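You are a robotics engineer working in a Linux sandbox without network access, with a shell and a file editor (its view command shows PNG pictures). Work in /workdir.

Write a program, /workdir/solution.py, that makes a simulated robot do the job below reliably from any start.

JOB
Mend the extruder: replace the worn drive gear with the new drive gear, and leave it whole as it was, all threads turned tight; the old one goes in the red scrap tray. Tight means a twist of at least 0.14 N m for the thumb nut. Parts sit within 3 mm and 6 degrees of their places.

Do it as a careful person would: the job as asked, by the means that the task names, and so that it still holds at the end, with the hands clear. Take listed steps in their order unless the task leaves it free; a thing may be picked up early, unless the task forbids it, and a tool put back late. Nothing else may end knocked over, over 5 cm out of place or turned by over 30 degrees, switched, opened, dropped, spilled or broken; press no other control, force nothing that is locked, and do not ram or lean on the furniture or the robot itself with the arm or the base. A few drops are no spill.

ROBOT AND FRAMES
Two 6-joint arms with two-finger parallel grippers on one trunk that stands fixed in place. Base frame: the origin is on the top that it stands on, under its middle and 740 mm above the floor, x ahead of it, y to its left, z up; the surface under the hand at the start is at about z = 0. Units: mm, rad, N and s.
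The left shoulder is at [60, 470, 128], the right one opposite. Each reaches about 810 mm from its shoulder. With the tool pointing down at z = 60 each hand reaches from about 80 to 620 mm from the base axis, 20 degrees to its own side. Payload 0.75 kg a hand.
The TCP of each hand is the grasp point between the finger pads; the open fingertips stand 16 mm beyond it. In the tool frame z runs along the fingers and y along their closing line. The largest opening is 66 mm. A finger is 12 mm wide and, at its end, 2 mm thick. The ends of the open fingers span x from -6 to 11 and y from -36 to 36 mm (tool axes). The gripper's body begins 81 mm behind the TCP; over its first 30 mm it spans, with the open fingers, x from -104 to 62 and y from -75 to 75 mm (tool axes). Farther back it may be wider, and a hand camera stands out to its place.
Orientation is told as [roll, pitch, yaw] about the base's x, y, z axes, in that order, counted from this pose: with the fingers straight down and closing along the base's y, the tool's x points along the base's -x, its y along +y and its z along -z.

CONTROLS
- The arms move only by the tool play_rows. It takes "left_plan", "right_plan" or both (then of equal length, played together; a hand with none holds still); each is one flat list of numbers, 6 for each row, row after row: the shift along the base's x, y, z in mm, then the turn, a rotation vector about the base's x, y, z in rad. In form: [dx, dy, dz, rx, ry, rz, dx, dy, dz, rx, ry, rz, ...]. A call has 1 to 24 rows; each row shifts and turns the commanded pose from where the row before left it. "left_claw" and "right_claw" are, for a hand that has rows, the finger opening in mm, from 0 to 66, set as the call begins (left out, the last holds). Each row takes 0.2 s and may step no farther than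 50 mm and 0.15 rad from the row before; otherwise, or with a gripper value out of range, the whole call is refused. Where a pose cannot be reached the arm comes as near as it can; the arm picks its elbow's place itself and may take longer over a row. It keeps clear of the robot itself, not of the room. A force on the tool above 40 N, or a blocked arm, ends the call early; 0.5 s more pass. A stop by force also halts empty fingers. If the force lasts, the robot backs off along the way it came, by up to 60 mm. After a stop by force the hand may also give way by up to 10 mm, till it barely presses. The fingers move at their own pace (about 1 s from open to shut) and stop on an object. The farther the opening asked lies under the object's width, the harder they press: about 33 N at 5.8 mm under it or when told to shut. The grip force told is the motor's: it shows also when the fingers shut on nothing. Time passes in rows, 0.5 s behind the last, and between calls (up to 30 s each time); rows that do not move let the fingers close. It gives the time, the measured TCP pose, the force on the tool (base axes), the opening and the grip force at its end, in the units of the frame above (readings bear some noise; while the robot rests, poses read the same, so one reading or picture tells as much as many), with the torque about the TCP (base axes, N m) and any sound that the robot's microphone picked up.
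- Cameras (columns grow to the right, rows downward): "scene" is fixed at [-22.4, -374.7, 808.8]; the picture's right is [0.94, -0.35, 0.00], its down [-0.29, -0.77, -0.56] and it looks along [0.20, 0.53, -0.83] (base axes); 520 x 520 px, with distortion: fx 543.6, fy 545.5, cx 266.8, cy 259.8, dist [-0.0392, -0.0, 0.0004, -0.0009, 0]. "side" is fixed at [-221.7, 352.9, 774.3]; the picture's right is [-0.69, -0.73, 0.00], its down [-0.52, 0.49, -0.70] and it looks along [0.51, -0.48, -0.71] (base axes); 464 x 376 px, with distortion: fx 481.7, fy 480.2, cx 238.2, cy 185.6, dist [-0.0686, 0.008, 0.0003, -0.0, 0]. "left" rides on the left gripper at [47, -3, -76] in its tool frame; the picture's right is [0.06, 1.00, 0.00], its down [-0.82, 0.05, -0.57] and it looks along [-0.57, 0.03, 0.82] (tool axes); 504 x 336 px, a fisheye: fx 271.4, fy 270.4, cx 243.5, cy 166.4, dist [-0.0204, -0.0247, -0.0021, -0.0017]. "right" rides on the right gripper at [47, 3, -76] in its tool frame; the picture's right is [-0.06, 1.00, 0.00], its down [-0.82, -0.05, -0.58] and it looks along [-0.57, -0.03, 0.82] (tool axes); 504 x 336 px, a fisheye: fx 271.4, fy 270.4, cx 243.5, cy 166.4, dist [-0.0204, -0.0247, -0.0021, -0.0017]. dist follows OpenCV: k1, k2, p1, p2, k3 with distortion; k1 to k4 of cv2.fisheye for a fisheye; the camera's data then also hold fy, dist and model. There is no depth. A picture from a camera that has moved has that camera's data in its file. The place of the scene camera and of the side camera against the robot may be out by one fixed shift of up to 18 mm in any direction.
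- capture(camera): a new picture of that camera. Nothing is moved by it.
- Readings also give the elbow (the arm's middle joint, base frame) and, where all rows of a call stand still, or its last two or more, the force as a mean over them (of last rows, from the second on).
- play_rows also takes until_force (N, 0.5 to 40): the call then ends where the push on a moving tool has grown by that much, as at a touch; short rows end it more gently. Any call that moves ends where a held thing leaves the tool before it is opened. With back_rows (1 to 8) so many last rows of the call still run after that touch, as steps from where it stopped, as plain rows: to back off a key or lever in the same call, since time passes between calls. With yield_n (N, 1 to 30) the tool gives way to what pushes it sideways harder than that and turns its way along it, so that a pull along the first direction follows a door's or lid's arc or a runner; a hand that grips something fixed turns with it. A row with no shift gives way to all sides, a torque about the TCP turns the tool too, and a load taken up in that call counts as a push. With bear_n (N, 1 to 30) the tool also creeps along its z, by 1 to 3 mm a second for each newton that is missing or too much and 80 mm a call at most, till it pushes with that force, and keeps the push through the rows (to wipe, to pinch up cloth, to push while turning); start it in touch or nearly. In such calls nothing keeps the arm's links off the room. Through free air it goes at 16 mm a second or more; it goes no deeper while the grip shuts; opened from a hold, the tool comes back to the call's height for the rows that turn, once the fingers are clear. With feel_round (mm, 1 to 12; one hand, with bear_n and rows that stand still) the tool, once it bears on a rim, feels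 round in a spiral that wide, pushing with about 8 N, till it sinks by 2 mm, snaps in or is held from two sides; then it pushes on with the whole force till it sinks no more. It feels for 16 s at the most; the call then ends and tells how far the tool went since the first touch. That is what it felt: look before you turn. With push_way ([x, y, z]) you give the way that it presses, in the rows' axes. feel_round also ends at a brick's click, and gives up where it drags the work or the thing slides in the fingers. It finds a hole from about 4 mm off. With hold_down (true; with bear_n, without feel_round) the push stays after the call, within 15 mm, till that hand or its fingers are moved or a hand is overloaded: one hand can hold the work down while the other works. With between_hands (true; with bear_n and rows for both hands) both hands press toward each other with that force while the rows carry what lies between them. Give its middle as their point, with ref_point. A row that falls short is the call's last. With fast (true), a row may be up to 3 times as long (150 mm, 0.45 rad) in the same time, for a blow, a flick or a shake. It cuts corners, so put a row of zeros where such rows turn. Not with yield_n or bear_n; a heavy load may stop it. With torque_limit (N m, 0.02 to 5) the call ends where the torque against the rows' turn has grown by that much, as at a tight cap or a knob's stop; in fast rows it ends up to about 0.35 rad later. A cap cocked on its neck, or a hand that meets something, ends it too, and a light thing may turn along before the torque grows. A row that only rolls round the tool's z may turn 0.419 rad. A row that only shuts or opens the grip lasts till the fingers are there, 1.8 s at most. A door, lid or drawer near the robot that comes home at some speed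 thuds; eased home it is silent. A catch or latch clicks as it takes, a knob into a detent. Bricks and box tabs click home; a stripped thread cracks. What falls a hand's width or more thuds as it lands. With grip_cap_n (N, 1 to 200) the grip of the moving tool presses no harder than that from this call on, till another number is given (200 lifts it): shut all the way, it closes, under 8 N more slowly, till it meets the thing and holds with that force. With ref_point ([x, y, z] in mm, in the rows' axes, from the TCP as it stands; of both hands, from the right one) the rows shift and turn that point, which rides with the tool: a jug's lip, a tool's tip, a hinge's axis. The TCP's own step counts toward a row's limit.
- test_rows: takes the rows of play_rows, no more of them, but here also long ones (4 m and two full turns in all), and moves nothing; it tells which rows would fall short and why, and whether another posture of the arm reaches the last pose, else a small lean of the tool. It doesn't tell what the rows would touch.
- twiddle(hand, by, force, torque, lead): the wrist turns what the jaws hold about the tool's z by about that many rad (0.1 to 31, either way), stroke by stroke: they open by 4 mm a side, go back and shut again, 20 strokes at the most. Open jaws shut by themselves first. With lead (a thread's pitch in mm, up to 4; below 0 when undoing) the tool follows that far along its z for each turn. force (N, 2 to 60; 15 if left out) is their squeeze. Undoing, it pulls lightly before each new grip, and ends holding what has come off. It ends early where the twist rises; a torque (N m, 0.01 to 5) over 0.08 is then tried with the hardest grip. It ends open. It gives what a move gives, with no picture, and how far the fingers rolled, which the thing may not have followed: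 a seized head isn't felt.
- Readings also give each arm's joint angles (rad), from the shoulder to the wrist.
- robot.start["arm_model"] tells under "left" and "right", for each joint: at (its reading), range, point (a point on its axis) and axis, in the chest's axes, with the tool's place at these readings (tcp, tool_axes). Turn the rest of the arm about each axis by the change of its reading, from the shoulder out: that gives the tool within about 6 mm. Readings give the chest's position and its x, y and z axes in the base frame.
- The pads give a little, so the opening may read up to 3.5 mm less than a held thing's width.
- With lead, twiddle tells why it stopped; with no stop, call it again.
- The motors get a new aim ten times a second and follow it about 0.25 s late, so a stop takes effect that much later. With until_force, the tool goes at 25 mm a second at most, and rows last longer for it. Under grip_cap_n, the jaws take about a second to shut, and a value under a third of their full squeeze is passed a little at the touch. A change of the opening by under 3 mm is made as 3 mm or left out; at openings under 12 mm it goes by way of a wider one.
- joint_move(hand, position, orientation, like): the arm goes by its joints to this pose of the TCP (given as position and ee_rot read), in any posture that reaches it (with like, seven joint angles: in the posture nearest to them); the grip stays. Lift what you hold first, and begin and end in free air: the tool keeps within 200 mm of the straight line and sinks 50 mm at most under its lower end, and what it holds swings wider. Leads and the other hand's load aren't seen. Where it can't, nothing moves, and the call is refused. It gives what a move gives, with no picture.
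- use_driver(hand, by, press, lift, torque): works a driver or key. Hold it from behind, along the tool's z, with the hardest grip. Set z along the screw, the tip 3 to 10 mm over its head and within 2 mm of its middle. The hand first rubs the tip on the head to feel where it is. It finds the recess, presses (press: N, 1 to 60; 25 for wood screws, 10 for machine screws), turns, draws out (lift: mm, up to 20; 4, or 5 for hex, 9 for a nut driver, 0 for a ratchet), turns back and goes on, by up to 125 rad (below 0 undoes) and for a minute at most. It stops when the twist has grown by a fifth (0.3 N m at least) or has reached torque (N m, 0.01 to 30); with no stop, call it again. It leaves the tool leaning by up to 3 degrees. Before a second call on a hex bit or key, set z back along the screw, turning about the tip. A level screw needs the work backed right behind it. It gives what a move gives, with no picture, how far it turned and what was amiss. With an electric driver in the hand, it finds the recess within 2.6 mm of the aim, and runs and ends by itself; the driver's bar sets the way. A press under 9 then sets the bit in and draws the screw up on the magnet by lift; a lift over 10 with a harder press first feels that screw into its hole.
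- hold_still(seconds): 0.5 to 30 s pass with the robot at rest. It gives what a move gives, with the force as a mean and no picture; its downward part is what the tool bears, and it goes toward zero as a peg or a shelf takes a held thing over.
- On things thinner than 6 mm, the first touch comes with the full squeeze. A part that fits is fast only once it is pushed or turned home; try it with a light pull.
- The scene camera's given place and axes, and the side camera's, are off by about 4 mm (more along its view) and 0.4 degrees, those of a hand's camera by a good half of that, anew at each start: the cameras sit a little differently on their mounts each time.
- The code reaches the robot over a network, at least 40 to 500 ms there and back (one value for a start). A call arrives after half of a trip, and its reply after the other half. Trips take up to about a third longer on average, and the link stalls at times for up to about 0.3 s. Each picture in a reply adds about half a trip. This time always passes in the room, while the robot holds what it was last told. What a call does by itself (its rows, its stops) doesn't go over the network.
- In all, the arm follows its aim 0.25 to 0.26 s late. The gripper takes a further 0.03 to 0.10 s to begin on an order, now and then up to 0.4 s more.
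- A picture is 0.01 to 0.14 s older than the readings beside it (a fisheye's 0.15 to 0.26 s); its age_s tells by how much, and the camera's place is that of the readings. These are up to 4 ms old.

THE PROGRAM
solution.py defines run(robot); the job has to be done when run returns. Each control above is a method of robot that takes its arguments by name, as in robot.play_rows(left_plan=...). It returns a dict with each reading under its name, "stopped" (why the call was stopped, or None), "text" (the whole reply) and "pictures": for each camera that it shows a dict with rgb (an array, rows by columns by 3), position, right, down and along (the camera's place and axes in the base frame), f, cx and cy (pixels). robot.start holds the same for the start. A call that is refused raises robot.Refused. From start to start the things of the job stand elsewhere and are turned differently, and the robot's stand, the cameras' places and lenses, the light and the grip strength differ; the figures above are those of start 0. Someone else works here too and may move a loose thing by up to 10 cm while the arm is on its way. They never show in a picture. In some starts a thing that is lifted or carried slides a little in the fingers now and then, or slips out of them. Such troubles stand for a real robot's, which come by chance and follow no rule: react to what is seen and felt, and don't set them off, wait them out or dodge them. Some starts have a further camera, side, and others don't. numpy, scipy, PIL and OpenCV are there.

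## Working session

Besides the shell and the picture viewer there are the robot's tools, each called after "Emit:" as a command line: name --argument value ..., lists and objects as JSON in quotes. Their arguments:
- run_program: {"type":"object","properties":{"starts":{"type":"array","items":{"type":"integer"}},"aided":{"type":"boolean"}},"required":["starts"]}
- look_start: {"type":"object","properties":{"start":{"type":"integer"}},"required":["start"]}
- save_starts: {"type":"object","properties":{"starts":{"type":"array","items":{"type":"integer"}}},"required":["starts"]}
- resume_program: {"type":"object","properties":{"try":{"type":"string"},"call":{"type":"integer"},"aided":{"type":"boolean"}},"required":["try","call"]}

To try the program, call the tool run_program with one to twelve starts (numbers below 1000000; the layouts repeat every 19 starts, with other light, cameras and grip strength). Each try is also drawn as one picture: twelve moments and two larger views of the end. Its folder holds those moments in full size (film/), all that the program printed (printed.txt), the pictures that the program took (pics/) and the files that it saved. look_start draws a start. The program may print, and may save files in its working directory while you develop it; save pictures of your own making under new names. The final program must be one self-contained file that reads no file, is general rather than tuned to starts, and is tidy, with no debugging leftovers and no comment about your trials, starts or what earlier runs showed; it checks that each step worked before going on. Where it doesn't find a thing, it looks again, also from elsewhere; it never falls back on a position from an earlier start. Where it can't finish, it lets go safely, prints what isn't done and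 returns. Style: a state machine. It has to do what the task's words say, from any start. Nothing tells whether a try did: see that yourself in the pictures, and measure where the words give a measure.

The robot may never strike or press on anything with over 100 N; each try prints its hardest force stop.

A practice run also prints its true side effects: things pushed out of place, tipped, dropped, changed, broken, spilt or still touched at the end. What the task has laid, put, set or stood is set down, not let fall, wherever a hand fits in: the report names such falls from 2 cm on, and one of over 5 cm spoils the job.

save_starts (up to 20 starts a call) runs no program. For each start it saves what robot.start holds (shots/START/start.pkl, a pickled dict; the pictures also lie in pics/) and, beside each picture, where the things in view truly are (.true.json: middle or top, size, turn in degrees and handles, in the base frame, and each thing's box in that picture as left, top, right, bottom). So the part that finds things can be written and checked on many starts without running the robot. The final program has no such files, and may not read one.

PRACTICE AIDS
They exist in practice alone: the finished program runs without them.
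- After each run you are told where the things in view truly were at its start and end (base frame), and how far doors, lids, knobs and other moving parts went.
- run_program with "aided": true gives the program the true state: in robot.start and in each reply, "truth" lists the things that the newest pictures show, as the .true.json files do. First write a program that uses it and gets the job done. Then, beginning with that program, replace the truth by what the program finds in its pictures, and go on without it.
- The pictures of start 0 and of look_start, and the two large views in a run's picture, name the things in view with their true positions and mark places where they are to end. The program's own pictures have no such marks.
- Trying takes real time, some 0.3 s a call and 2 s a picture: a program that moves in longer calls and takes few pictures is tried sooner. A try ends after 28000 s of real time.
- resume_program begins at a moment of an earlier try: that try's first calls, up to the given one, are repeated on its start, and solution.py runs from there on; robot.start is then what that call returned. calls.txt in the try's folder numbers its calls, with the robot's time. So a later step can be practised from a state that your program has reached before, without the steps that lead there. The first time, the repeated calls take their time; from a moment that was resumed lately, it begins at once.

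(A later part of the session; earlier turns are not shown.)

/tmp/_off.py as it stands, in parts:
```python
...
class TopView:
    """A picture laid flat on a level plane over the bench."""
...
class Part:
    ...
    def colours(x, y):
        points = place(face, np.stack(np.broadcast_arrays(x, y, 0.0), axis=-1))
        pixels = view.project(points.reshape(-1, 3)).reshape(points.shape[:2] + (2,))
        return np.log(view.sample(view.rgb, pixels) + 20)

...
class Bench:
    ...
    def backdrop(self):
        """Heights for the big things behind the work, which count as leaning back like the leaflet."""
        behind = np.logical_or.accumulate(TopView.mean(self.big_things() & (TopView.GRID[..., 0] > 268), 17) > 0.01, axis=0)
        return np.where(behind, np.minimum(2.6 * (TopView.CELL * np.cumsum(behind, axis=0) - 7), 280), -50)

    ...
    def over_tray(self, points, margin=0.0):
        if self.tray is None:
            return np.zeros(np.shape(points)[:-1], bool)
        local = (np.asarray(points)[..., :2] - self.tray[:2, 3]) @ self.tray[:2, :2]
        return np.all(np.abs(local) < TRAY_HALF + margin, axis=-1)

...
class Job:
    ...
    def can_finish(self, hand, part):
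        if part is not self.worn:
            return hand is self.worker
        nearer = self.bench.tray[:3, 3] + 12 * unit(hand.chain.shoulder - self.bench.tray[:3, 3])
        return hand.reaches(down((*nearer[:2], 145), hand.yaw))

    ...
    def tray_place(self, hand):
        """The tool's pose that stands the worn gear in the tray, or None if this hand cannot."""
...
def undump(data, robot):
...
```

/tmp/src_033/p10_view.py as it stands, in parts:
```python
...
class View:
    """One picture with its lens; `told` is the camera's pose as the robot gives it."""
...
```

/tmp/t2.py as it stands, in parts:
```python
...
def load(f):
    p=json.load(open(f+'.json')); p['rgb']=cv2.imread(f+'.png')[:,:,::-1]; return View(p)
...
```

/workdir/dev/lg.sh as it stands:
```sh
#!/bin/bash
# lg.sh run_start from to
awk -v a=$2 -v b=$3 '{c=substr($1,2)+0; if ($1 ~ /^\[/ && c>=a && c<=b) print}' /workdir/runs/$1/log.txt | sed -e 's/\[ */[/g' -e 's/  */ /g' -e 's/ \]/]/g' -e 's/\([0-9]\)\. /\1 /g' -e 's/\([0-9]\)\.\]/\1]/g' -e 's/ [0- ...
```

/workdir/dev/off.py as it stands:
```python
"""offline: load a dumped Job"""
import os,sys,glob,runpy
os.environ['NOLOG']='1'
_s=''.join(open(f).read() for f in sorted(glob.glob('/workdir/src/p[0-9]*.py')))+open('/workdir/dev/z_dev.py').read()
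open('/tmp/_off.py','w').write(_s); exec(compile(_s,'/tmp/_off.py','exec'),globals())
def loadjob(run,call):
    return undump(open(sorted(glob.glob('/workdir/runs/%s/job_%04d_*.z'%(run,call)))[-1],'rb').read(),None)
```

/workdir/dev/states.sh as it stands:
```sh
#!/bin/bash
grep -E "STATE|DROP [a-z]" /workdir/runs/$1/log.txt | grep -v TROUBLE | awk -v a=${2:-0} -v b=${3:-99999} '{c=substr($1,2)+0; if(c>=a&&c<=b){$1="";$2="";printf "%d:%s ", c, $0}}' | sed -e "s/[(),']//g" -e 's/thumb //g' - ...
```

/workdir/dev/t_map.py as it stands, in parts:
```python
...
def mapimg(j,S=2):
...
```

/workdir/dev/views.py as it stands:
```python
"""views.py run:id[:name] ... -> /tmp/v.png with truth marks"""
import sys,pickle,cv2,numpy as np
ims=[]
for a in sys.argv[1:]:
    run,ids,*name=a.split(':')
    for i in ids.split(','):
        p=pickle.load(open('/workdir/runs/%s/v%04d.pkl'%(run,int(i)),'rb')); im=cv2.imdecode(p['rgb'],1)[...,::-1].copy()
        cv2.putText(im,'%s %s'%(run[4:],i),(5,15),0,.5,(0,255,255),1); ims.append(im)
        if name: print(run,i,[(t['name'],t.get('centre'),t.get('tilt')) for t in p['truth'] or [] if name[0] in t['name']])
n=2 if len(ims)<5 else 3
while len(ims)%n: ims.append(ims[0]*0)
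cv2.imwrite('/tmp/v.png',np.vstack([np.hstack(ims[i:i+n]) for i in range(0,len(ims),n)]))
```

Emit:
run_program --starts '[113,118,120,121,122,123,124,125,126,131,132]' --aided true

```text
start 113: the program ran to its end; ended at 2635 s after 1591 calls; force stops 0; side effects: none; picture: runs/033_start113/film.png
truly, at the start (base frame, mm): new drive gear middle [230.0, 28.0, 9.0], turned -5.0 degrees; heat sink middle [155.0, 80.0, 58.0], turned -90.0 degrees; spacer middle [175.0, 60.0, 69.0], turned -90.0 degrees; spacer middle [135.0, 100.0, 69.0], turned -90.0 degrees; cooling fan middle [155.0, 80.0, 80.0], turned -90.0 degrees; thumb nut middle [175.0, 60.0, 93.0], turned -90.0 degrees; thumb nut middle [135.0, 100.0, 93.0], turned -90.0 degrees; red scrap tray top [141.0, -121.0, 4.0], turned -149.0 degrees; extruder leaflet middle [404.0, 203.0, 133.0], turned -91.0 degrees; scrap tray middle [141.0, -121.0, 14.0], turned -149.0 degrees; oil can middle [550.0, -220.0, 93.0], turned -70.0 degrees
truly, at the end (base frame, mm): new drive gear middle [155.0, 80.0, 40.0], turned 24.0 degrees; heat sink middle [155.0, 80.0, 58.0], turned -90.0 degrees; spacer middle [175.0, 59.0, 70.0], turned -66.0 degrees; spacer middle [135.0, 100.0, 70.0], turned -8.0 degrees; cooling fan middle [155.0, 79.0, 81.0], turned -90.0 degrees; thumb nut middle [-92.0, 257.0, 7.0], turned -124.0 degrees; thumb nut middle [212.0, 213.0, 7.0], turned 154.0 degrees; worn drive gear middle [143.0, -122.0, 13.0], turned -58.0 degrees; red scrap tray top [141.0, -121.0, 4.0], turned -149.0 degrees; scrap tray middle [141.0, -121.0, 14.0], turned -149.0 degrees; extruder leaflet middle [404.0, 203.0, 133.0], turned -91.0 degrees; oil can middle [550.0, -220.0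, 93.0], turned -70.0 degrees; spider abdomen middle [173.0, -694.0, 54.0], turned 0.0 degrees
T@253 set_down: DROP thumb nut
T@607 fit: DROP spacer
T@637 set_down: DROP spacer
T@818 check_seat: the spacer does not sit in its place
T@939 set_down: DROP thumb nut
T@1138 search: the thumb nut is not to be seen
T@1288 search: the thumb nut is not to be seen
T@1441 search: the thumb nut is not to be seen
T@1591 search: the thumb nut is not to be seen
HALT

start 118: the program ran to its end; ended at 2409 s after 1247 calls; force stops 0; side effects: none; picture: runs/033_start118/film.png
truly, at the start (base frame, mm): new drive gear middle [307.0, 186.0, 9.0], turned -137.0 degrees; heat sink middle [205.0, 80.0, 58.0], turned -90.0 degrees; spacer middle [225.0, 60.0, 69.0], turned -90.0 degrees; spacer middle [185.0, 100.0, 69.0], turned -90.0 degrees; cooling fan middle [205.0, 80.0, 80.0], turned -90.0 degrees; thumb nut middle [225.0, 60.0, 93.0], turned -90.0 degrees; thumb nut middle [185.0, 100.0, 93.0], turned -90.0 degrees; red scrap tray top [236.0, -62.0, 4.0], turned 145.0 degrees; scrap tray middle [236.0, -62.0, 14.0], turned 145.0 degrees; extruder leaflet middle [487.0, 99.0, 133.0], turned -91.0 degrees; oil can middle [600.0, -220.0, 93.0], turned -70.0 degrees
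truly, at the end (base frame, mm): heat sink middle [206.0, 80.0, 58.0], turned -90.0 degrees; spacer middle [225.0, 60.0, 69.0], turned -179.0 degrees; spacer middle [185.0, 101.0, 69.0], turned -139.0 degrees; cooling fan middle [205.0, 79.0, 80.0], turned -90.0 degrees; thumb nut middle [225.0, 60.0, 93.0], turned 78.0 degrees; thumb nut middle [185.0, 100.0, 93.0], turned 86.0 degrees; worn drive gear middle [240.0, -67.0, 11.0], turned 139.0 degrees; red scrap tray top [240.0, -66.0, 4.0], turned 143.0 degrees; scrap tray middle [240.0, -66.0, 14.0], turned 143.0 degrees; extruder leaflet middle [487.0, 99.0, 133.0], turned -91.0 degrees; spider abdomen middle [223.0, -694.0, 54.0], turned 0.0 degrees; oil can middle [600.0, -220.0, 93.0], turned -70.0 degrees
T@146 set_down: DROP thumb nut
T@328 set_down: DROP spacer
T@359 set_down: DROP spacer
T@429 scrap: DROP worn gear
T@435 make_room: there is no way to grasp the worn gear
T@499 check_scrapped: the worn gear is not seen in the tray
The new gear is fitted, the extruder is whole and tight, and the worn gear lies in the tray.

start 120: the program ran to its end; ended at 2301 s after 1271 calls; force stops 0; side effects: none; picture: runs/033_start120/film.png
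truly, at the start (base frame, mm): new drive gear middle [103.0, 137.0, 9.0], turned 8.0 degrees; heat sink middle [205.0, 30.0, 58.0], turned -90.0 degrees; spacer middle [225.0, 10.0, 69.0], turned -90.0 degrees; spacer middle [185.0, 50.0, 69.0], turned -90.0 degrees; cooling fan middle [205.0, 30.0, 80.0], turned -90.0 degrees; thumb nut middle [225.0, 10.0, 93.0], turned -90.0 degrees; thumb nut middle [185.0, 50.0, 93.0], turned -90.0 degrees; red scrap tray top [185.0, -152.0, 4.0], turned 38.0 degrees; extruder leaflet middle [483.0, 133.0, 133.0], turned -91.0 degrees; scrap tray middle [185.0, -152.0, 14.0], turned 38.0 degrees; oil can middle [600.0, -270.0, 93.0], turned -70.0 degrees
truly, at the end (base frame, mm): heat sink middle [206.0, 29.0, 58.0], turned -90.0 degrees; spacer middle [185.0, 51.0, 69.0], turned -113.0 degrees; spacer middle [225.0, 9.0, 69.0], turned -97.0 degrees; cooling fan middle [206.0, 29.0, 80.0], turned -90.0 degrees; thumb nut middle [225.0, 10.0, 93.0], turned 117.0 degrees; thumb nut middle [185.0, 50.0, 93.0], turned 82.0 degrees; worn drive gear middle [184.0, -150.0, 13.0], turned 9.0 degrees; red scrap tray top [185.0, -152.0, 4.0], turned 38.0 degrees; scrap tray middle [185.0, -152.0, 14.0], turned 38.0 degrees; extruder leaflet middle [483.0, 133.0, 133.0], turned -91.0 degrees; oil can middle [600.0, -270.0, 93.0], turned -70.0 degrees
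T@157 set_down: DROP thumb nut
T@270 set_down:  7 (left hand): the held thing left the tool; the commanded 
T@300 set_down: DROP fan
T@368 set_down: DROP spacer
T@513 fit: DROP new gear
T@541 set_down:  8 (left hand): the held thing left the tool; the commanded 
T@634 pick_up: the new gear lies the other way up
The new gear is fitted, the extruder is whole and tight, and the worn gear lies in the tray.

start 121: the program ran to its end; ended at 2054 s after 1209 calls; force stops 0; side effects: none; picture: runs/033_start121/film.png
truly, at the start (base frame, mm): new drive gear middle [92.0, 84.0, 9.0], turned -18.0 degrees; heat sink middle [255.0, 80.0, 58.0], turned -90.0 degrees; spacer middle [275.0, 60.0, 69.0], turned -90.0 degrees; spacer middle [235.0, 100.0, 69.0], turned -90.0 degrees; cooling fan middle [255.0, 80.0, 80.0], turned -90.0 degrees; thumb nut middle [275.0, 60.0, 93.0], turned -90.0 degrees; thumb nut middle [235.0, 100.0, 93.0], turned -90.0 degrees; red scrap tray top [158.0, -23.0, 4.0], turned -99.0 degrees; extruder leaflet middle [469.0, 183.0, 133.0], turned -107.0 degrees; spider abdomen middle [274.0, -694.0, 54.0], turned 0.0 degrees; long spider leg middle [282.0, -764.0, 43.0], turned 0.0 degrees; short spider leg middle [273.0, -809.0, 39.0], turned 0.0 degrees
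truly, at the end (base frame, mm): heat sink middle [255.0, 79.0, 58.0], turned -90.0 degrees; spacer middle [276.0, 59.0, 69.0], turned -90.0 degrees; spacer middle [235.0, 101.0, 69.0], turned -90.0 degrees; cooling fan middle [256.0, 79.0, 80.0], turned -90.0 degrees; thumb nut middle [275.0, 60.0, 93.0], turned 70.0 degrees; thumb nut middle [235.0, 100.0, 93.0], turned -79.0 degrees; worn drive gear middle [158.0, -24.0, 13.0], turned -51.0 degrees; red scrap tray top [159.0, -24.0, 4.0], turned -99.0 degrees; extruder leaflet middle [469.0, 183.0, 133.0], turned -107.0 degrees; scrap tray middle [159.0, -24.0, 14.0], turned -99.0 degrees; spider abdomen middle [274.0, -694.0, 54.0], turned 0.0 degrees
T@147 set_down: DROP thumb nut
T@280 set_down: DROP fan
T@391 set_down: DROP heat sink
T@463 fit: DROP new gear
T@517 pick_up: the new gear lies the other way up
T@705 fit:  4 (left hand): the held thing left the tool; the commanded 
T@867 check_seat: the spacer does not sit in its place
The new gear is fitted, the extruder is whole and tight, and the worn gear lies in the tray.

start 122: the program ran to its end; ended at 3247 s after 1558 calls; force stops 0; side effects: none; picture: runs/033_start122/film.png
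truly, at the start (base frame, mm): new drive gear middle [86.0, 7.0, 9.0], turned 165.0 degrees; heat sink middle [155.0, 30.0, 58.0], turned -90.0 degrees; spacer middle [175.0, 10.0, 69.0], turned -90.0 degrees; spacer middle [135.0, 50.0, 69.0], turned -90.0 degrees; cooling fan middle [155.0, 30.0, 80.0], turned -90.0 degrees; thumb nut middle [175.0, 10.0, 93.0], turned -90.0 degrees; thumb nut middle [135.0, 50.0, 93.0], turned -90.0 degrees; red scrap tray top [199.0, -203.0, 4.0], turned -94.0 degrees; extruder leaflet middle [412.0, 94.0, 133.0], turned -92.0 degrees; scrap tray middle [199.0, -203.0, 14.0], turned -94.0 degrees; oil can middle [550.0, -270.0, 93.0], turned -70.0 degrees
truly, at the end (base frame, mm): heat sink middle [156.0, 29.0, 58.0], turned -90.0 degrees; spacer middle [175.0, 9.0, 69.0], turned -114.0 degrees; spacer middle [135.0, 50.0, 69.0], turned -90.0 degrees; cooling fan middle [155.0, 29.0, 80.0], turned -90.0 degrees; thumb nut middle [175.0, 10.0, 93.0], turned 69.0 degrees; thumb nut middle [135.0, 50.0, 93.0], turned 163.0 degrees; worn drive gear middle [198.0, -199.0, 13.0], turned -52.0 degrees; red scrap tray top [199.0, -203.0, 4.0], turned -94.0 degrees; scrap tray middle [199.0, -203.0, 14.0], turned -94.0 degrees; extruder leaflet middle [412.0, 94.0, 133.0], turned -92.0 degrees; oil can middle [550.0, -270.0, 93.0], turned -70.0 degrees; spider abdomen middle [173.0, -744.0, 54.0], turned 0.0 degrees
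T@202 set_down: DROP thumb nut
T@303 set_down:  8 (left hand): the held thing left the tool; the commanded 
T@611 fit: DROP heat sink
T@629 pick_up: the heat sink lies the other way up
T@661 set_down: DROP heat sink
T@908 search: the heat sink is not to be seen
T@959 set_down: DROP heat sink
The new gear is fitted, the extruder is whole and tight, and the worn gear lies in the tray.

start 123: the program ran to its end; ended at 2197 s after 1319 calls; force stops 0; side effects: none; picture: runs/033_start123/film.png
truly, at the start (base frame, mm): new drive gear middle [323.0, -27.0, 9.0], turned -42.0 degrees; heat sink middle [255.0, -70.0, 58.0], turned -90.0 degrees; spacer middle [275.0, -90.0, 69.0], turned -90.0 degrees; spacer middle [235.0, -50.0, 69.0], turned -90.0 degrees; cooling fan middle [255.0, -70.0, 80.0], turned -90.0 degrees; thumb nut middle [275.0, -90.0, 93.0], turned -90.0 degrees; thumb nut middle [235.0, -50.0, 93.0], turned -90.0 degrees; red scrap tray top [136.0, -236.0, 4.0], turned -110.0 degrees; extruder leaflet middle [496.0, 20.0, 133.0], turned -84.0 degrees; scrap tray middle [136.0, -236.0, 14.0], turned -110.0 degrees; oil can middle [650.0, -370.0, 93.0], turned -70.0 degrees
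truly, at the end (base frame, mm): heat sink middle [255.0, -70.0, 58.0], turned -90.0 degrees; spacer middle [276.0, -90.0, 69.0], turned -91.0 degrees; spacer middle [236.0, -50.0, 69.0], turned -131.0 degrees; cooling fan middle [256.0, -70.0, 80.0], turned -90.0 degrees; thumb nut middle [275.0, -90.0, 93.0], turned 119.0 degrees; thumb nut middle [235.0, -50.0, 93.0], turned 129.0 degrees; worn drive gear middle [139.0, -238.0, 13.0], turned -51.0 degrees; red scrap tray top [136.0, -236.0, 4.0], turned -110.0 degrees; scrap tray middle [136.0, -236.0, 14.0], turned -110.0 degrees; extruder leaflet middle [496.0, 20.0, 133.0], turned -84.0 degrees
T@250 set_down: DROP thumb nut
T@389 lift_off:  1 (right hand): the held thing left the tool; the commanded
T@424 set_down: DROP heat sink
T@489 fit: DROP new gear
T@599 pick_up: the heat sink lies the other way up
T@626 set_down: DROP heat sink
T@804 fit:  5 (right hand): the held thing left the tool; the commanded
The new gear is fitted, the extruder is whole and tight, and the worn gear lies in the tray.

start 124: the program ran to its end; ended at 1843 s after 1189 calls; force stops 0; side effects: none; picture: runs/033_start124/film.png
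truly, at the start (base frame, mm): new drive gear middle [230.0, 148.0, 7.0], turned -119.0 degrees; heat sink middle [255.0, 80.0, 58.0], turned -90.0 degrees; spacer middle [275.0, 60.0, 69.0], turned -90.0 degrees; spacer middle [235.0, 100.0, 69.0], turned -90.0 degrees; cooling fan middle [255.0, 80.0, 80.0], turned -90.0 degrees; thumb nut middle [275.0, 60.0, 93.0], turned -90.0 degrees; thumb nut middle [235.0, 100.0, 93.0], turned -90.0 degrees; red scrap tray top [161.0, -100.0, 4.0], turned -96.0 degrees; scrap tray middle [161.0, -100.0, 14.0], turned -96.0 degrees; extruder leaflet middle [584.0, 113.0, 133.0], turned -82.0 degrees; oil can middle [650.0, -220.0, 93.0], turned -70.0 degrees
truly, at the end (base frame, mm): heat sink middle [255.0, 79.0, 58.0], turned -90.0 degrees; spacer middle [236.0, 99.0, 69.0], turned -90.0 degrees; cooling fan middle [256.0, 79.0, 80.0], turned -90.0 degrees; thumb nut middle [275.0, 60.0, 93.0], turned 72.0 degrees; thumb nut middle [235.0, 100.0, 93.0], turned 77.0 degrees; worn drive gear middle [160.0, -100.0, 13.0], turned -91.0 degrees; red scrap tray top [161.0, -100.0, 4.0], turned -96.0 degrees; scrap tray middle [161.0, -100.0, 14.0], turned -96.0 degrees; spider abdomen middle [273.0, -694.0, 54.0], turned 0.0 degrees; extruder leaflet middle [584.0, 113.0, 133.0], turned -82.0 degrees
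T@149 set_down: DROP thumb nut
T@605 pick_up: the new gear lies the other way up
T@807 fit: DROP spacer
The new gear is fitted, the extruder is whole and tight, and the worn gear lies in the tray.

start 125: the program ran to its end; ended at 7208 s after 4584 calls; force stops 0; side effects: none; picture: runs/033_start125/film.png
truly, at the start (base frame, mm): new drive gear middle [170.0, 69.0, 9.0], turned -173.0 degrees; heat sink middle [255.0, -20.0, 58.0], turned -90.0 degrees; spacer middle [275.0, -40.0, 69.0], turned -90.0 degrees; spacer middle [235.0, 0.0, 69.0], turned -90.0 degrees; cooling fan middle [255.0, -20.0, 80.0], turned -90.0 degrees; thumb nut middle [275.0, -40.0, 93.0], turned -90.0 degrees; thumb nut middle [235.0, 0.0, 93.0], turned -90.0 degrees; red scrap tray top [360.0, 13.0, 4.0], turned 50.0 degrees; scrap tray middle [360.0, 13.0, 14.0], turned 50.0 degrees; extruder leaflet middle [577.0, 48.0, 133.0], turned -84.0 degrees; oil can middle [650.0, -320.0, 93.0], turned -70.0 degrees
truly, at the end (base frame, mm): new drive gear middle [170.0, 69.0, 9.0], turned -173.0 degrees; heat sink middle [269.0, -255.0, 6.0], turned -91.0 degrees; spacer middle [255.0, -174.0, 6.0], turned -89.0 degrees; spacer middle [234.0, -172.0, 6.0], turned -90.0 degrees; cooling fan middle [174.0, -135.0, 6.0], turned -90.0 degrees; thumb nut middle [198.0, -255.0, 7.0], turned -177.0 degrees; thumb nut middle [198.0, -206.0, 7.0], turned 157.0 degrees; worn drive gear middle [188.0, -177.0, 9.0], turned -115.0 degrees; red scrap tray top [360.0, 13.0, 4.0], turned 50.0 degrees; scrap tray middle [360.0, 13.0, 14.0], turned 50.0 degrees
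T@377 set_down: DROP spacer
Not done: scrap the worn gear, fit the new gear, fit the heat sink, fit the spacer, fit the spacer, fit the fan, fit the thumb nut, fit the thumb nut. Last trouble: the right arm was stopped: DROP spacer.

start 126: the program ran to its end; ended at 3248 s after 1533 calls; force stops 0; side effects: ex worn was dropped, not set down; picture: runs/033_start126/film.png
truly, at the start (base frame, mm): new drive gear middle [122.0, -79.0, 9.0], turned 0.0 degrees; heat sink middle [205.0, -20.0, 58.0], turned -90.0 degrees; spacer middle [225.0, -40.0, 69.0], turned -90.0 degrees; spacer middle [185.0, 0.0, 69.0], turned -90.0 degrees; cooling fan middle [205.0, -20.0, 80.0], turned -90.0 degrees; thumb nut middle [225.0, -40.0, 93.0], turned -90.0 degrees; thumb nut middle [185.0, 0.0, 93.0], turned -90.0 degrees; red scrap tray top [100.0, -168.0, 4.0], turned -104.0 degrees; extruder leaflet middle [459.0, 97.0, 133.0], turned -107.0 degrees; scrap tray middle [100.0, -168.0, 14.0], turned -104.0 degrees; oil can middle [600.0, -320.0, 93.0], turned -70.0 degrees
truly, at the end (base frame, mm): new drive gear middle [122.0, -79.0, 9.0], turned 0.0 degrees; heat sink middle [278.0, -329.0, 6.0], turned -91.0 degrees; spacer middle [147.0, -281.0, 6.0], turned -92.0 degrees; spacer middle [231.0, -282.0, 6.0], turned -91.0 degrees; cooling fan middle [267.0, -212.0, 6.0], turned -91.0 degrees; thumb nut middle [196.0, -259.0, 7.0], turned 161.0 degrees; thumb nut middle [196.0, -210.0, 7.0], turned 156.0 degrees; worn drive gear middle [127.0, -141.0, 13.0], turned -60.0 degrees; red scrap tray top [100.0, -168.0, 4.0], turned -104.0 degrees; scrap tray middle [100.0, -168.0, 14.0], turned -104.0 degrees; extruder leaflet middle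 [459.0, 97.0, 133.0], turned -107.0 degrees
T@440 scrap: DROP worn gear
T@597 make_room: there is no way to grasp the worn gear
T@782 make_room: there is no way to grasp the worn gear
T@916 make_room: there is no way to grasp the worn gear
T@1533 make_room: there is no way to grasp the worn gear
HALT

start 131: the program ran to its end; ended at 993 s after 626 calls; force stops 0; side effects: none; picture: runs/033_start131/film.png
truly, at the start (base frame, mm): new drive gear middle [152.0, 47.0, 9.0], turned 113.0 degrees; heat sink middle [255.0, 80.0, 58.0], turned -90.0 degrees; spacer middle [275.0, 60.0, 69.0], turned -90.0 degrees; spacer middle [235.0, 100.0, 69.0], turned -90.0 degrees; cooling fan middle [255.0, 80.0, 80.0], turned -90.0 degrees; thumb nut middle [275.0, 60.0, 93.0], turned -90.0 degrees; thumb nut middle [235.0, 100.0, 93.0], turned -90.0 degrees; red scrap tray top [213.0, -47.0, 4.0], turned 66.0 degrees; scrap tray middle [213.0, -47.0, 14.0], turned 66.0 degrees; extruder leaflet middle [583.0, 117.0, 133.0], turned -90.0 degrees; oil can middle [650.0, -220.0, 93.0], turned -70.0 degrees
truly, at the end (base frame, mm): new drive gear middle [255.0, 80.0, 40.0], turned 140.0 degrees; heat sink middle [255.0, 79.0, 58.0], turned -90.0 degrees; spacer middle [246.0, 185.0, 6.0], turned 10.0 degrees; spacer middle [202.0, 155.0, 6.0], turned -89.0 degrees; cooling fan middle [132.0, 178.0, 6.0], turned -89.0 degrees; thumb nut middle [190.0, 276.0, 7.0], turned 112.0 degrees; thumb nut middle [192.0, 226.0, 7.0], turned 112.0 degrees; worn drive gear middle [215.0, -50.0, 13.0], turned -75.0 degrees; red scrap tray top [213.0, -47.0, 4.0], turned 66.0 degrees; scrap tray middle [213.0, -47.0, 14.0], turned 66.0 degrees;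 extruder leaflet middle [583.0, 117.0, 133.0], turned -90.0 degrees; spider abdomen middle [273.0, -694.0, 54.0], turned 0.0 degrees
T@337 set_down: DROP spacer
T@369 set_down: DROP spacer
T@592 fit: DROP spacer
T@626 set_down: DROP spacer
HALT

start 132: the program ran to its end; ended at 6205 s after 3277 calls; force stops 0; side effects: none; picture: runs/033_start132/film.png
truly, at the start (base frame, mm): new drive gear middle [230.0, 28.0, 9.0], turned -5.0 degrees; heat sink middle [155.0, 80.0, 58.0], turned -90.0 degrees; spacer middle [175.0, 60.0, 69.0], turned -90.0 degrees; spacer middle [135.0, 100.0, 69.0], turned -90.0 degrees; cooling fan middle [155.0, 80.0, 80.0], turned -90.0 degrees; thumb nut middle [175.0, 60.0, 93.0], turned -90.0 degrees; thumb nut middle [135.0, 100.0, 93.0], turned -90.0 degrees; red scrap tray top [141.0, -121.0, 4.0], turned -149.0 degrees; extruder leaflet middle [404.0, 203.0, 133.0], turned -91.0 degrees; scrap tray middle [141.0, -121.0, 14.0], turned -149.0 degrees; oil can middle [550.0, -220.0, 93.0], turned -70.0 degrees
truly, at the end (base frame, mm): new drive gear middle [230.0, 28.0, 9.0], turned -5.0 degrees; heat sink middle [246.0, 333.0, 6.0], turned -91.0 degrees; spacer middle [251.0, 237.0, 6.0], turned -90.0 degrees; spacer middle [248.0, 189.0, 6.0], turned -90.0 degrees; cooling fan middle [73.0, 220.0, 6.0], turned -91.0 degrees; thumb nut middle [211.0, 272.0, 7.0], turned 157.0 degrees; thumb nut middle [211.0, 224.0, 7.0], turned 155.0 degrees; worn drive gear middle [166.0, 76.0, 38.0], turned -105.0 degrees; red scrap tray top [141.0, -121.0, 4.0], turned -149.0 degrees; extruder leaflet middle [404.0, 203.0, 133.0], turned -91.0 degrees; scrap tray middle [141.0, -121.0, 14.0],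 turned -149.0 degrees; oil can middle [550.0, -220.0, 93.0], turned -70.0 degrees; spider abdomen middle [173.0, -694.0, 54.0], turned 0.0 degrees
T@288 set_down:  12 (left hand): the held thing left the tool; the commanded
T@355 set_down: DROP spacer
T@390 set_down: DROP heat sink
T@414 lift_off:  9 (left hand): the held thing left the tool; the commanded 
T@440 pick_up: the fingers did not close on the worn gear
T@445 make_room: there is no way to grasp the worn gear
T@553 search: the worn gear is not to be seen
T@575 lift_off: the worn gear sticks
T@686 search: the worn gear is not to be seen
T@708 lift_off: the worn gear sticks
T@718 make_room: there is no way to grasp the worn gear
T@825 search: the worn gear is not to be seen
T@847 lift_off: the worn gear sticks
T@958 search: the worn gear is not to be seen
T@980 lift_off: the worn gear sticks
T@1192 make_room: there is no way to grasp the worn gear
T@1299 search: the worn gear is not to be seen
T@1321 lift_off: the worn gear sticks
T@1432 search: the worn gear is not to be seen
T@1453 lift_off: the worn gear sticks
T@1564 search: the worn gear is not to be seen
T@1586 lift_off: the worn gear sticks
T@1786 make_room: there is no way to grasp the worn gear
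T@1893 search: the worn gear is not to be seen
T@1915 lift_off: the worn gear sticks
T@2026 search: the worn gear is not to be seen
T@2046 lift_off: the worn gear sticks
T@2158 search: the worn gear is not to be seen
T@2180 lift_off: the worn gear sticks
T@2291 search: the worn gear is not to be seen
T@2313 lift_off: the worn gear sticks
T@2498 make_room: there is no way to grasp the worn gear
T@2605 search: the worn gear is not to be seen
T@2627 lift_off: the worn gear sticks
T@2835 search: the worn gear is not to be seen
T@2940 make_room: there is no way to grasp the worn gear
T@3047 search: the worn gear is not to be seen
T@3069 lift_off: the worn gear sticks
T@3156 check_scrapped: the worn gear is not seen in the tray
T@3273 make_room: there is no way to grasp the worn gear
Not done: scrap the worn gear, fit the new gear, fit the heat sink, fit the spacer, fit the spacer, fit the fan, fit the thumb nut, fit the thumb nut. Last trouble: there is no way to grasp the worn gear.
```

```bash
cd /workdir; export OMP_NUM_THREADS=1; cat /tmp/t_spot.out | cut -c1-420; dev/states.sh 033_start125 400 640; cat > /tmp/t.py <<'E'
import sys; sys.path.insert(0,'/workdir/dev')
from t_map import *
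import re
fs=sorted(glob.glob('/workdir/runs/033_start125/job_0[45]*_set_down.z'))
j=undump(open(fs[-1],'rb').read(),None); print(fs[-1],j.part.name,j.part.hand.side,j.bench.tray[:2,3],[j.can_finish(h,j.worn) for h in j.hands], j.tray_place(j.part.hand))
im=mapimg(j,1)[::-1,::-1].copy(); im[j.bench.fixtures&(j.bench.backdrop()<0)]=(255,0,255); im[j.bench.over_tray(TopView.GRID)]//=2
j2=loadjob('033_start126',597);  im2=mapimg(j2,1)[::-1,::-1].copy(); im2[j2.bench.fixtures&(j2.bench.backdrop()<0)]=(255,0,255); im2[j2.bench.over_tray(TopView.GRID),0]=120
cv2.imwrite('/tmp/v.png',cv2.resize(np.hstack([im[::-1,::-1],im2[::-1,::-1]]),None,fx=1.5,fy=1.5,interpolation=0)[...,::-1])
E
python3 /tmp/t.py
```

```text
61 jobs
Traceback (most recent call last):
  File "/workdir/dev/t_spot.py", line 33, in <module>
    print(len(jobs),"jobs",flush=True); R=sum(map(one,jobs),[])
                                          ~~~^^^^^^^^^^^^^^^^^^
  File "/workdir/dev/t_spot.py", line 17, in one
    j=undump(open(f,'rb').read(),None); h,v=hview(j,d,i); cam=h.camera()
  File "/tmp/_off.py", line 2148, in undump
    if 'fixtures' not in b.__dict__: b.fixtures = b.unknown()
                                                  ~~~~~~~~~^^
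  File "/tmp/_off.py", line 1181, in unknown
    return ~self.bare() & ~known | self.fixtures
                                   ^^^^^^^^^^^^^
AttributeError: 'Bench' object has no attribute 'fixtures'
409:set_down heat sink held 424:lift_off worn gear fitted 446:set_down worn gear held 461:pick_up worn gear loose 483:set_down worn gear held 498:pick_up worn gear loose 517:set_down worn gear held 533:pick_up worn gear loose 557:set_down worn gear held 573:pick_up worn gear loose 591:set_down worn gear held 606:pick_up worn gear loose 625:set_down worn gear held 
/workdir/runs/033_start125/job_0591_set_down.z worn gear right [362.  16.] [np.True_, np.True_] None
```

View /tmp/v.png

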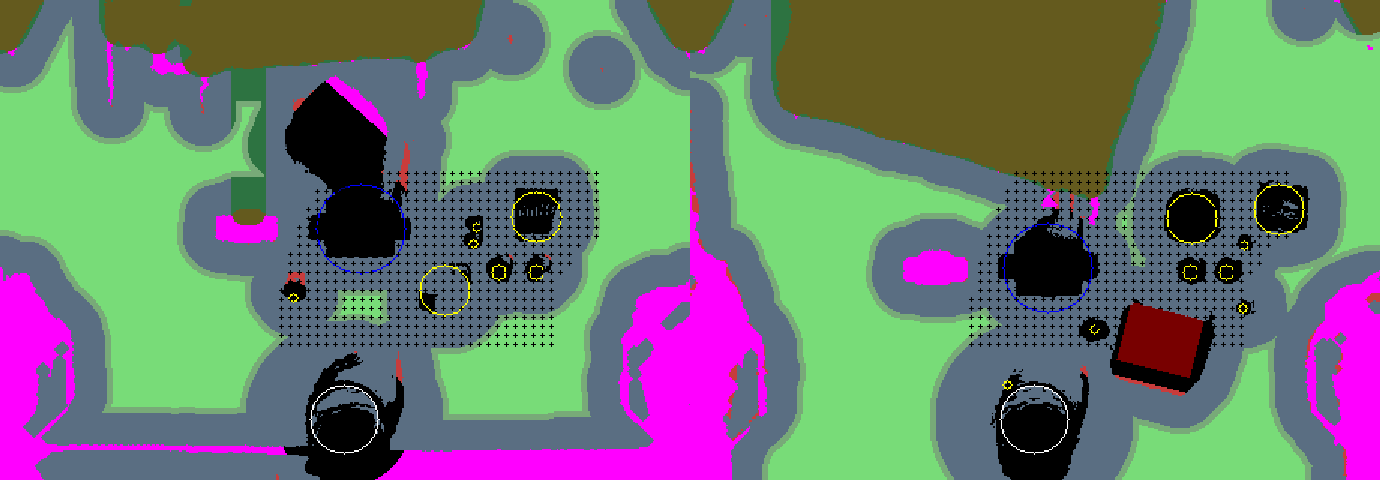

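```bash
cd /workdir; export OMP_NUM_THREADS=1; dev/states.sh 033_start126 430 800; grep -E "spot worn" runs/033_start126/log.txt | sed -e 's/array//g' -e 's/  */ /g' -e 's/.*view//' | awk '$NF>0.6 || NR<5' | head -14; echo; dev/states.sh 033_start132 400 720;  W=135 dev/lg.sh 033_start132 408 446 | grep -v "fit .* frame" | head -40; python3 dev/views.py 033_start126:446,449:worn 033_start132:420,435,439,553:worn
```

```text
437:scrap worn gear held 440:DROP worn gear [ 104.84 -167.91 145.41] 440:recover worn gear held 443:search worn gear lost 465:pick_up worn gear loose 471:search worn gear lost 573:pick_up worn gear loose 576:search worn gear lost 585:pick_up worn gear loose 590:pick_up worn gear loose 597:pick_up worn gear loose 597:make_room worn gear loose 597:recover worn gear lost 601:search worn gear lost 705:pick_up worn gear loose 708:search worn gear lost 717:pick_up worn gear loose 722:pick_up worn gear loose 728:search worn gear lost 737:pick_up worn gear loose 742:search worn gear lost 779:pick_up worn gear loose 782:pick_up worn gear loose 782:make_room worn gear loose 782:recover worn gear lost 786:search worn gear lost 
 446 (([ 129. , -130.2, 12.4]), ([ 0.98, -0.17, 0. ])) 0.55
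 449 (([ 128.5, -139.7, 13.3]), ([0., 0., 1.])) 0.56
 452 (([ 127.8, -140.2, 12.7]), ([0., 0., 1.])) 0.53
 455 (([ 133.7, -143. , 11.8]), ([ 0.92, -0.4 , 0. ])) 0.57
 465 (([ 130. , -129.5, 12.1]), ([ 0.96, -0.28, 0. ])) 0.71
 566 (([121. , -66.8, 9.6]), ([ 1. , -0.03, 0. ])) 0.62
 573 (([ 126.1, -140.7, 12.2]), ([0., 0., 1.])) 0.67
 585 (([-80.1, 122.5, 6.8]), ([-0.04, -1. , 0. ])) 0.81
 590 (([ -7.7, -121.8, 8.3]), ([ 0.76, -0.65, 0. ])) 0.64
 681 (([ 135.6, -128.2, 12. ]), ([ 0.99, -0.11, 0. ])) 0.64
 698 (([123.9, -60.3, 9.4]), ([0., 0., 1.])) 0.61
 705 (([ 126.2, -140.6, 12.4]), ([0., 0., 1.])) 0.65
 717 (([-81.2, 122.4, 7.3]), ([-0.03, -1. , 0. ])) 0.78
 722 (([ -9.9, -116.2, 7.3]), ([ 0.23, -0.97, 0. ])) 0.68

414:recover worn gear held 418:search worn gear lost 421:pick_up worn gear loose 440:recover worn gear loose 445:pick_up worn gear loose 445:make_room worn gear loose 445:recover worn gear lost 448:search worn gear lost 553:recover worn gear askew 556:lift_off worn gear askew 575:recover worn gear held 582:search worn gear lost 686:recover worn gear askew 689:lift_off worn gear askew 708:recover worn gear held 715:search worn gear lost 718:pick_up worn gear loose 718:make_room worn gear loose 718:recover worn gear lost 
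408 move l feel [154.3 74.2 55.2] miss [-0.6 0.3 -0.7 0.2 0.2 0.1] F [-0.3 -0.2 0.3] op 24.6
409 grip 0 -> 14.1 32.2 F [0.6 -0.7 5.5]
410 move l feel [154.8 73.1 61.4] miss [0.1 0 1.3 0.2 0.1 0.2] F [-0.5 0.9 -1.3] op 14.1
411 move l feel [154.8 73.1 67.2] miss [0.3 0.4 1.1 0.1 0.1 0.1] F [-0.9 0.7 -2.8] op 14.1
412 move l feel [154.8 73.1 72.9] miss [0.1 0.6 1.9 0 0.1 0.3] F [-1.2 1.4 -1.8] op 14.1
413 move l feel [154.8 73.1 78.7] miss [-1 1.1 1.6 0.1 0 0] F [-0.2 -0.5 -2.4] op 14.1
414 STOPPED stopped in row 9 (left hand): the held thing left the tool; the commanded pose is now the measured one
414 TROUBLE lift_off Trouble the left arm was stopped: stopped in row 9 (left hand): the held thing left the tool; the commanded pose i
414 STATE recover ('worn gear', 'held')
416 grip 22.5 -> 23.0 0.0 F [-0.1 -0.2 -0.2]
417 move l lift [153.6 72.1 138] miss [0.9 -1.4 0.5 -0.7 -0.3 -0] F [-0.1 0.9 -2] op 23.0
418 STATE search ('worn gear', 'lost')
419 move l travel [153.1 96.4 138] miss [-0.3 -0.2 -1.4 0.1 -0 -0.2] F [1.4 -3.8 0.8] op 65.9
421 fit 48 worn ag 0.16 n 135 moved [0.1 0.9 -1.1 0 -0 -0]
421 fit 49 worn ag 0.21 n 135 moved [0.1 -0.6 0.8 -0 -0 -0]
421 fit 50 worn ag 0.18 n 135 moved [-0 -0.6 0.8 -0 0 0]
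421 fit 51 worn ag 0.12 n 135 moved [-0 0.1 -0.2 0 0 0]
421 fit 52 worn ag 0.20 n 135 moved [0 0.4 -0.6 -0 0 0]
421 fit 53 worn ag 0.17 n 135 moved [0.1 -0.4 0.4 0 -0 -0]
421 spot worn gear (True,) view 421 (array([162.6, 73.6, 38.2]), array([0.95, -0.3 , 0])) 0.69
421 spot worn gear (False,) view 421 (array([221.9, 34 , 8]), array([0.69, 0.72, 0])) 0.38
421 STATE pick_up ('worn gear', 'loose')
423 move l travel [188.6 155.4 110.2] miss [1.2 0.4 -1.4 -0 0.4 0.2] F [0.8 0.4 2.1] op 32.9
425 fit 54 worn ag 0.68 n 95 moved [2 0.4 2.5 -0.1 1.9 -0.1]
425 spot worn gear (np.True_,) view 425 (array([168.3, 85 , 41.4]), array([0., 0., 1])) 0.60
426 move l pick_up [174.3 107.8 73.5] miss [-0.3 -0.3 1 -0.2 0.2 -0] F [-1 1.4 1.3] op 32.9
428 fit 55 worn ag 0.70 n 79 moved [0.6 0 2.4 -0.1 2.4 -0.2]
428 spot worn gear (np.True_,) view 428 None 0.00
429 move l pick_up [167.7 84.2 56.1] miss [-0.4 -0.4 -0.5 -0.1 -0 -0.1] F [-1.1 2.5 0] op 32.9
431 fit 56 worn ag 0.64 n 77 moved [-0.7 -0.2 -1.7 0.1 -2.1 0]
431 spot worn gear (np.True_,) view 431 None 0.00
431 side worn gear False []
432 grip 25 -> 25.1 0.0 F [-1.4 2 1.7]
433 move l settle [167.3 83.6 54.2] miss [0.9 0.6 0 0.2 -0.2 -0.1] F [-2.3 2.2 1.5] op 25.1
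434 move l settle [167.3 83.6 54.2] miss [0.5 0.2 -0.9 -0.1 0.1 0.2] F [-1 -0.7 -3.7] op 25.1
435 move l feel [166.4 80.3 51.5] miss [0.6 -0.1 0.4 0.2 -0.2 -0] F [-0.9 3.2 0.4] op 25.1
436 move l feel [165.4 76.7 48.6] miss [0.2 -1.2 -0.4 0.3 -0.2 0.1] F [-3.2 14 7.5] op 25.1
437 move l settle [165.4 76.7 48.6] miss [0.3 -1.1 -0.4 0.3 -0.1 0.1] F [-3.3 18.1 10.6] op 25.1
438 move l settle [165.4 76.7 48.6] miss [0.3 -1.1 -0.4 0.3 -0.1 0.1] F [-5.1 18.1 11.6] op 25.1
439 move l settle [165.4 76.7 48.6] miss [0.2 -1.1 -0.3 -0.1 -0.2 0.2] F [-4.8 19.2 13] op 25.1
033_start126 446 [('worn drive gear', [127.0, -141.0, 13.0], 0)]
033_start126 449 [('worn drive gear', [127.0, -141.0, 13.0], 0)]Traceback (most recent call last):
  File "/workdir/dev/views.py", line 7, in <module>
    p=pickle.load(open('/workdir/runs/%s/v%04d.pkl'%(run,int(i)),'rb')); im=cv2.imdecode(p['rgb'],1)[...,::-1].copy()
                  ~~~~^^^^^^^^^^^^^^^^^^^^^^^^^^^^^^^^^^^^^^^^^^^^^^^^
FileNotFoundError: [Errno 2] No such file or directory: '/workdir/runs/033_start132/v0420.pkl'
```

```bash
cd /workdir; export OMP_NUM_THREADS=1; python3 dev/views.py 033_start126:446,449,468 033_start132:421,425,431:worn; python3 - <<'E'
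import cv2
im=cv2.imread('/tmp/v.png'); cv2.imwrite('/tmp/v.png',im)
E
W=135 dev/lg.sh 033_start126 465 471;  W=135 dev/lg.sh 033_start132 440 446
```

```text
033_start132 421 [('worn drive gear', [172.0, 75.0, 39.0], 88)]
033_start132 425 [('worn drive gear', [172.0, 75.0, 39.0], 88)]
033_start132 431 [('worn drive gear', [172.0, 75.0, 39.0], 88)]
465 spot worn gear () view 465 (array([130 , -129.5, 12.1]), array([0.96, -0.28, 0])) 0.71
465 STATE pick_up ('worn gear', 'loose')
466 move r travel [130.5 -129.6 124.1] miss [-0.6 1.3 -1.3 0 0.2 0.3] F [0.2 0.3 1.2] op 30.7
468 fit 52 worn ag 0.50 n 137 moved [5.4 -0.6 -0.4 0 0.9 -1.2]
468 spot worn gear (np.False_,) view 468 (array([97.3, -372.1, 9.4]), array([1 , 0.01, 0])) 0.58
469 move r pick_up [129.3 -134.9 64.1] miss [0.5 0.1 0.5 0.2 -0.1 0.4] F [1 0 0.8] op 30.7
471 fit 53 worn ag 0.44 n 137 moved [1.6 0.5 0.1 0.2 0.3 -0.5]
471 spot worn gear (np.False_,) view 471 (array([126.7, -139.8, 11.9]), array([1 , -0.05, 0])) 0.47
471 STATE search ('worn gear', 'lost')
440 grip 0 -> 22.5 33.0 F [-3.8 23.9 16.1]
440 TROUBLE pick_up Trouble the fingers did not close on the worn gear
440 STATE recover ('worn gear', 'loose')
442 grip 25.0 -> 25.1 0.8 F [0.1 0.8 -1.2]
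444 move l lift [165.2 78.4 138] miss [0.1 0.6 -3.5 0.4 0.4 0.3] F [0 -0.5 -1.8] op 25.1
445 STATE pick_up ('worn gear', 'loose')
445 STATE make_room ('worn gear', 'loose')
445 TROUBLE make_room Trouble there is no way to grasp the worn gear
445 STATE recover ('worn gear', 'lost')
```

View /tmp/v.png

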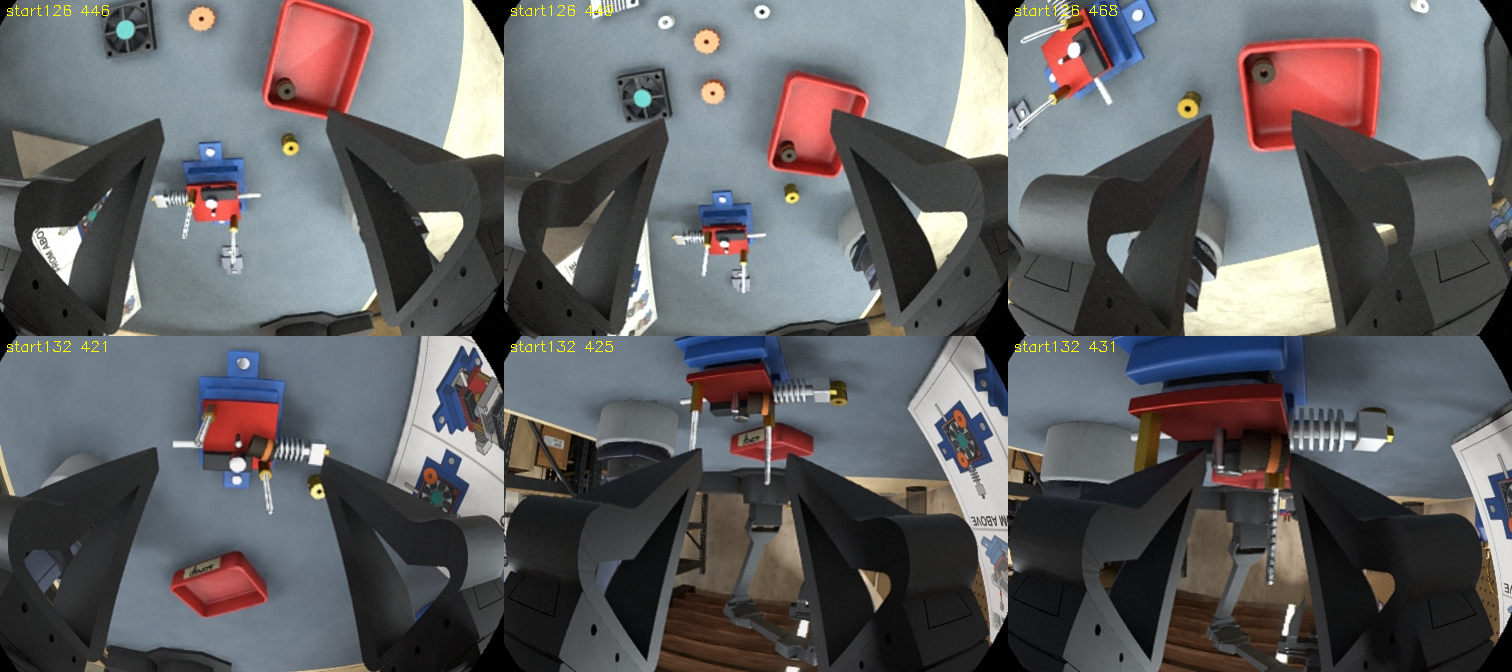

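```bash
cd /workdir; export OMP_NUM_THREADS=1; sed -n 283,345p src/p10_view.py; cat > /tmp/t.py <<'E'
import sys; sys.path.insert(0,'/workdir/dev')
from off import *
def lv(run,i):
    p=pickle.load(open('/workdir/runs/%s/v%04d.pkl'%(run,i),'rb')); p['rgb']=cv2.imdecode(p['rgb'],1); return View(p)
rows=[]
for run,i,(u,v),r in (('033_start126',468,(256,72),30),('033_start126',471,(262,100),45),('033_start132',421,(262,112),30),('033_start132',428,(245,95),45),('033_start132',431,(250,120),60)):
    V=lv(run,i); c=lambda a:cv2.resize(a[max(0,v-r):v+r,u-r:u+r].astype(np.float32),(280,280),interpolation=cv2.INTER_CUBIC)
    g=lambda k:np.repeat(c(V.colours[k])[...,None]*170,3,2)
    rows.append(np.vstack([c(V.rgb)*1.3,g('black'),g('orange')]))
cv2.imwrite('/tmp/v.png',np.clip(np.hstack(rows),0,255)[...,::-1])
E
python3 /tmp/t.py
```

```text
        def alike(a, b):
            return (a[0] == b[0]) & (a[1] == b[1])

        keep &= ~alike(sides[0], sides[1])
        for material, _, distance in sides:
            keep &= ~((material == "cover") & (distance < own + 3))
        self.edges = edges[keep]
        self.before, self.after = sides[0][0][keep], sides[1][0][keep]
        clear = (alike(sides[0], sides[2]) & alike(sides[1], sides[3]))[keep]
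        self.weights = np.where(clear, 1.0, 0.3) * np.where(self.before == self.after, 0.5, 1.0)


def pixel_normals(view, seen, edges):
    pixels = view.project(place(seen, edges[:, :3]))
    along = unit(view.project(place(seen, edges[:, :3] + 0.05 * edges[:, 3:])) - pixels)
    return pixels, np.c_[-along[:, 1], along[:, 0]]


def edge_strength(view, outline, pixels, normals, offsets):
    """How well the picture shows the expected edge at each offset along each normal."""
    at = pixels[:, None] + normals[:, None] * offsets[None, :, None]
    across, along = normals[:, None], np.c_[normals[:, 1], -normals[:, 0]][:, None]
    step = sum(view.sample(view.smooth, at + 0.7 * across + k * along)
               - view.sample(view.smooth, at - 0.7 * across + k * along) for k in (-1, 0, 1)) / 3
    size = np.linalg.norm(step, axis=2)
    level = np.linalg.norm(view.sample(view.smooth, at), axis=2)
    agreement, known = np.full_like(size, -1), np.zeros(len(pixels), bool)
    for material, colour in view.colours.items():
        sign = (outline.after == material).astype(float) - (outline.before == material)
        rows = sign != 0
        if rows.any():
            change = (view.sample(colour, at[rows] + 2 * across[rows])
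                      - view.sample(colour, at[rows] - 2 * across[rows]))
            agreement[rows] = np.maximum(agreement[rows], sign[rows, None] * change)
            known |= rows
    fitting = np.where(known[:, None], 0.1 + 0.9 * ramp(agreement, -0.1, 0.4), 0.6)
    return size, fitting * size / (size + 5 + 0.04 * level)


def match_edges(view, outline, pixels, normals, radius):
    """The offset along each normal to the most likely edge, and the trust in it from 0 to 1."""
    offsets = np.arange(-np.ceil(radius) - 1, np.ceil(radius) + 1.01, 0.5)
    size, strength = edge_strength(view, outline, pixels, normals, offsets)
    left, middle, right = size[:, :-2], size[:, 1:-1], size[:, 2:]
    score = np.where((middle >= left) & (middle > right), strength[:, 1:-1], 0)
    best = (score * np.exp(-0.5 * (offsets[1:-1] / (0.7 * radius)) ** 2)).argmax(axis=1)
    rows = np.arange(len(pixels))
    a, b, c = left[rows, best], middle[rows, best], right[rows, best]
    finer = np.clip(0.5 * (a - c) / np.minimum(a - 2 * b + c, -1e-6), -0.5, 0.5)
    return offsets[1:-1][best] + 0.5 * finer, score[rows, best]


def pose_slopes(view, seen, points, pixels, normals, pivot):
    """The change of each edge's offset with a shift of the shape and with a turn about the pivot."""
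    X = place(seen, points)
    gradient = np.stack([((view.project(X + 0.01 * e) - pixels) * normals).sum(axis=1) / 0.01
                         for e in np.eye(3)], axis=1)
    return np.c_[gradient, np.cross(X - pivot, gradient)]


class Fit:
    """A shape's pose in a camera's frame, how well it is known, and the share of edges that agree."""[ WARN:0@0.592] global loadsave.cpp:1063 imwrite_ Unsupported depth image for selected encoder is fallbacked to CV_8U.
```

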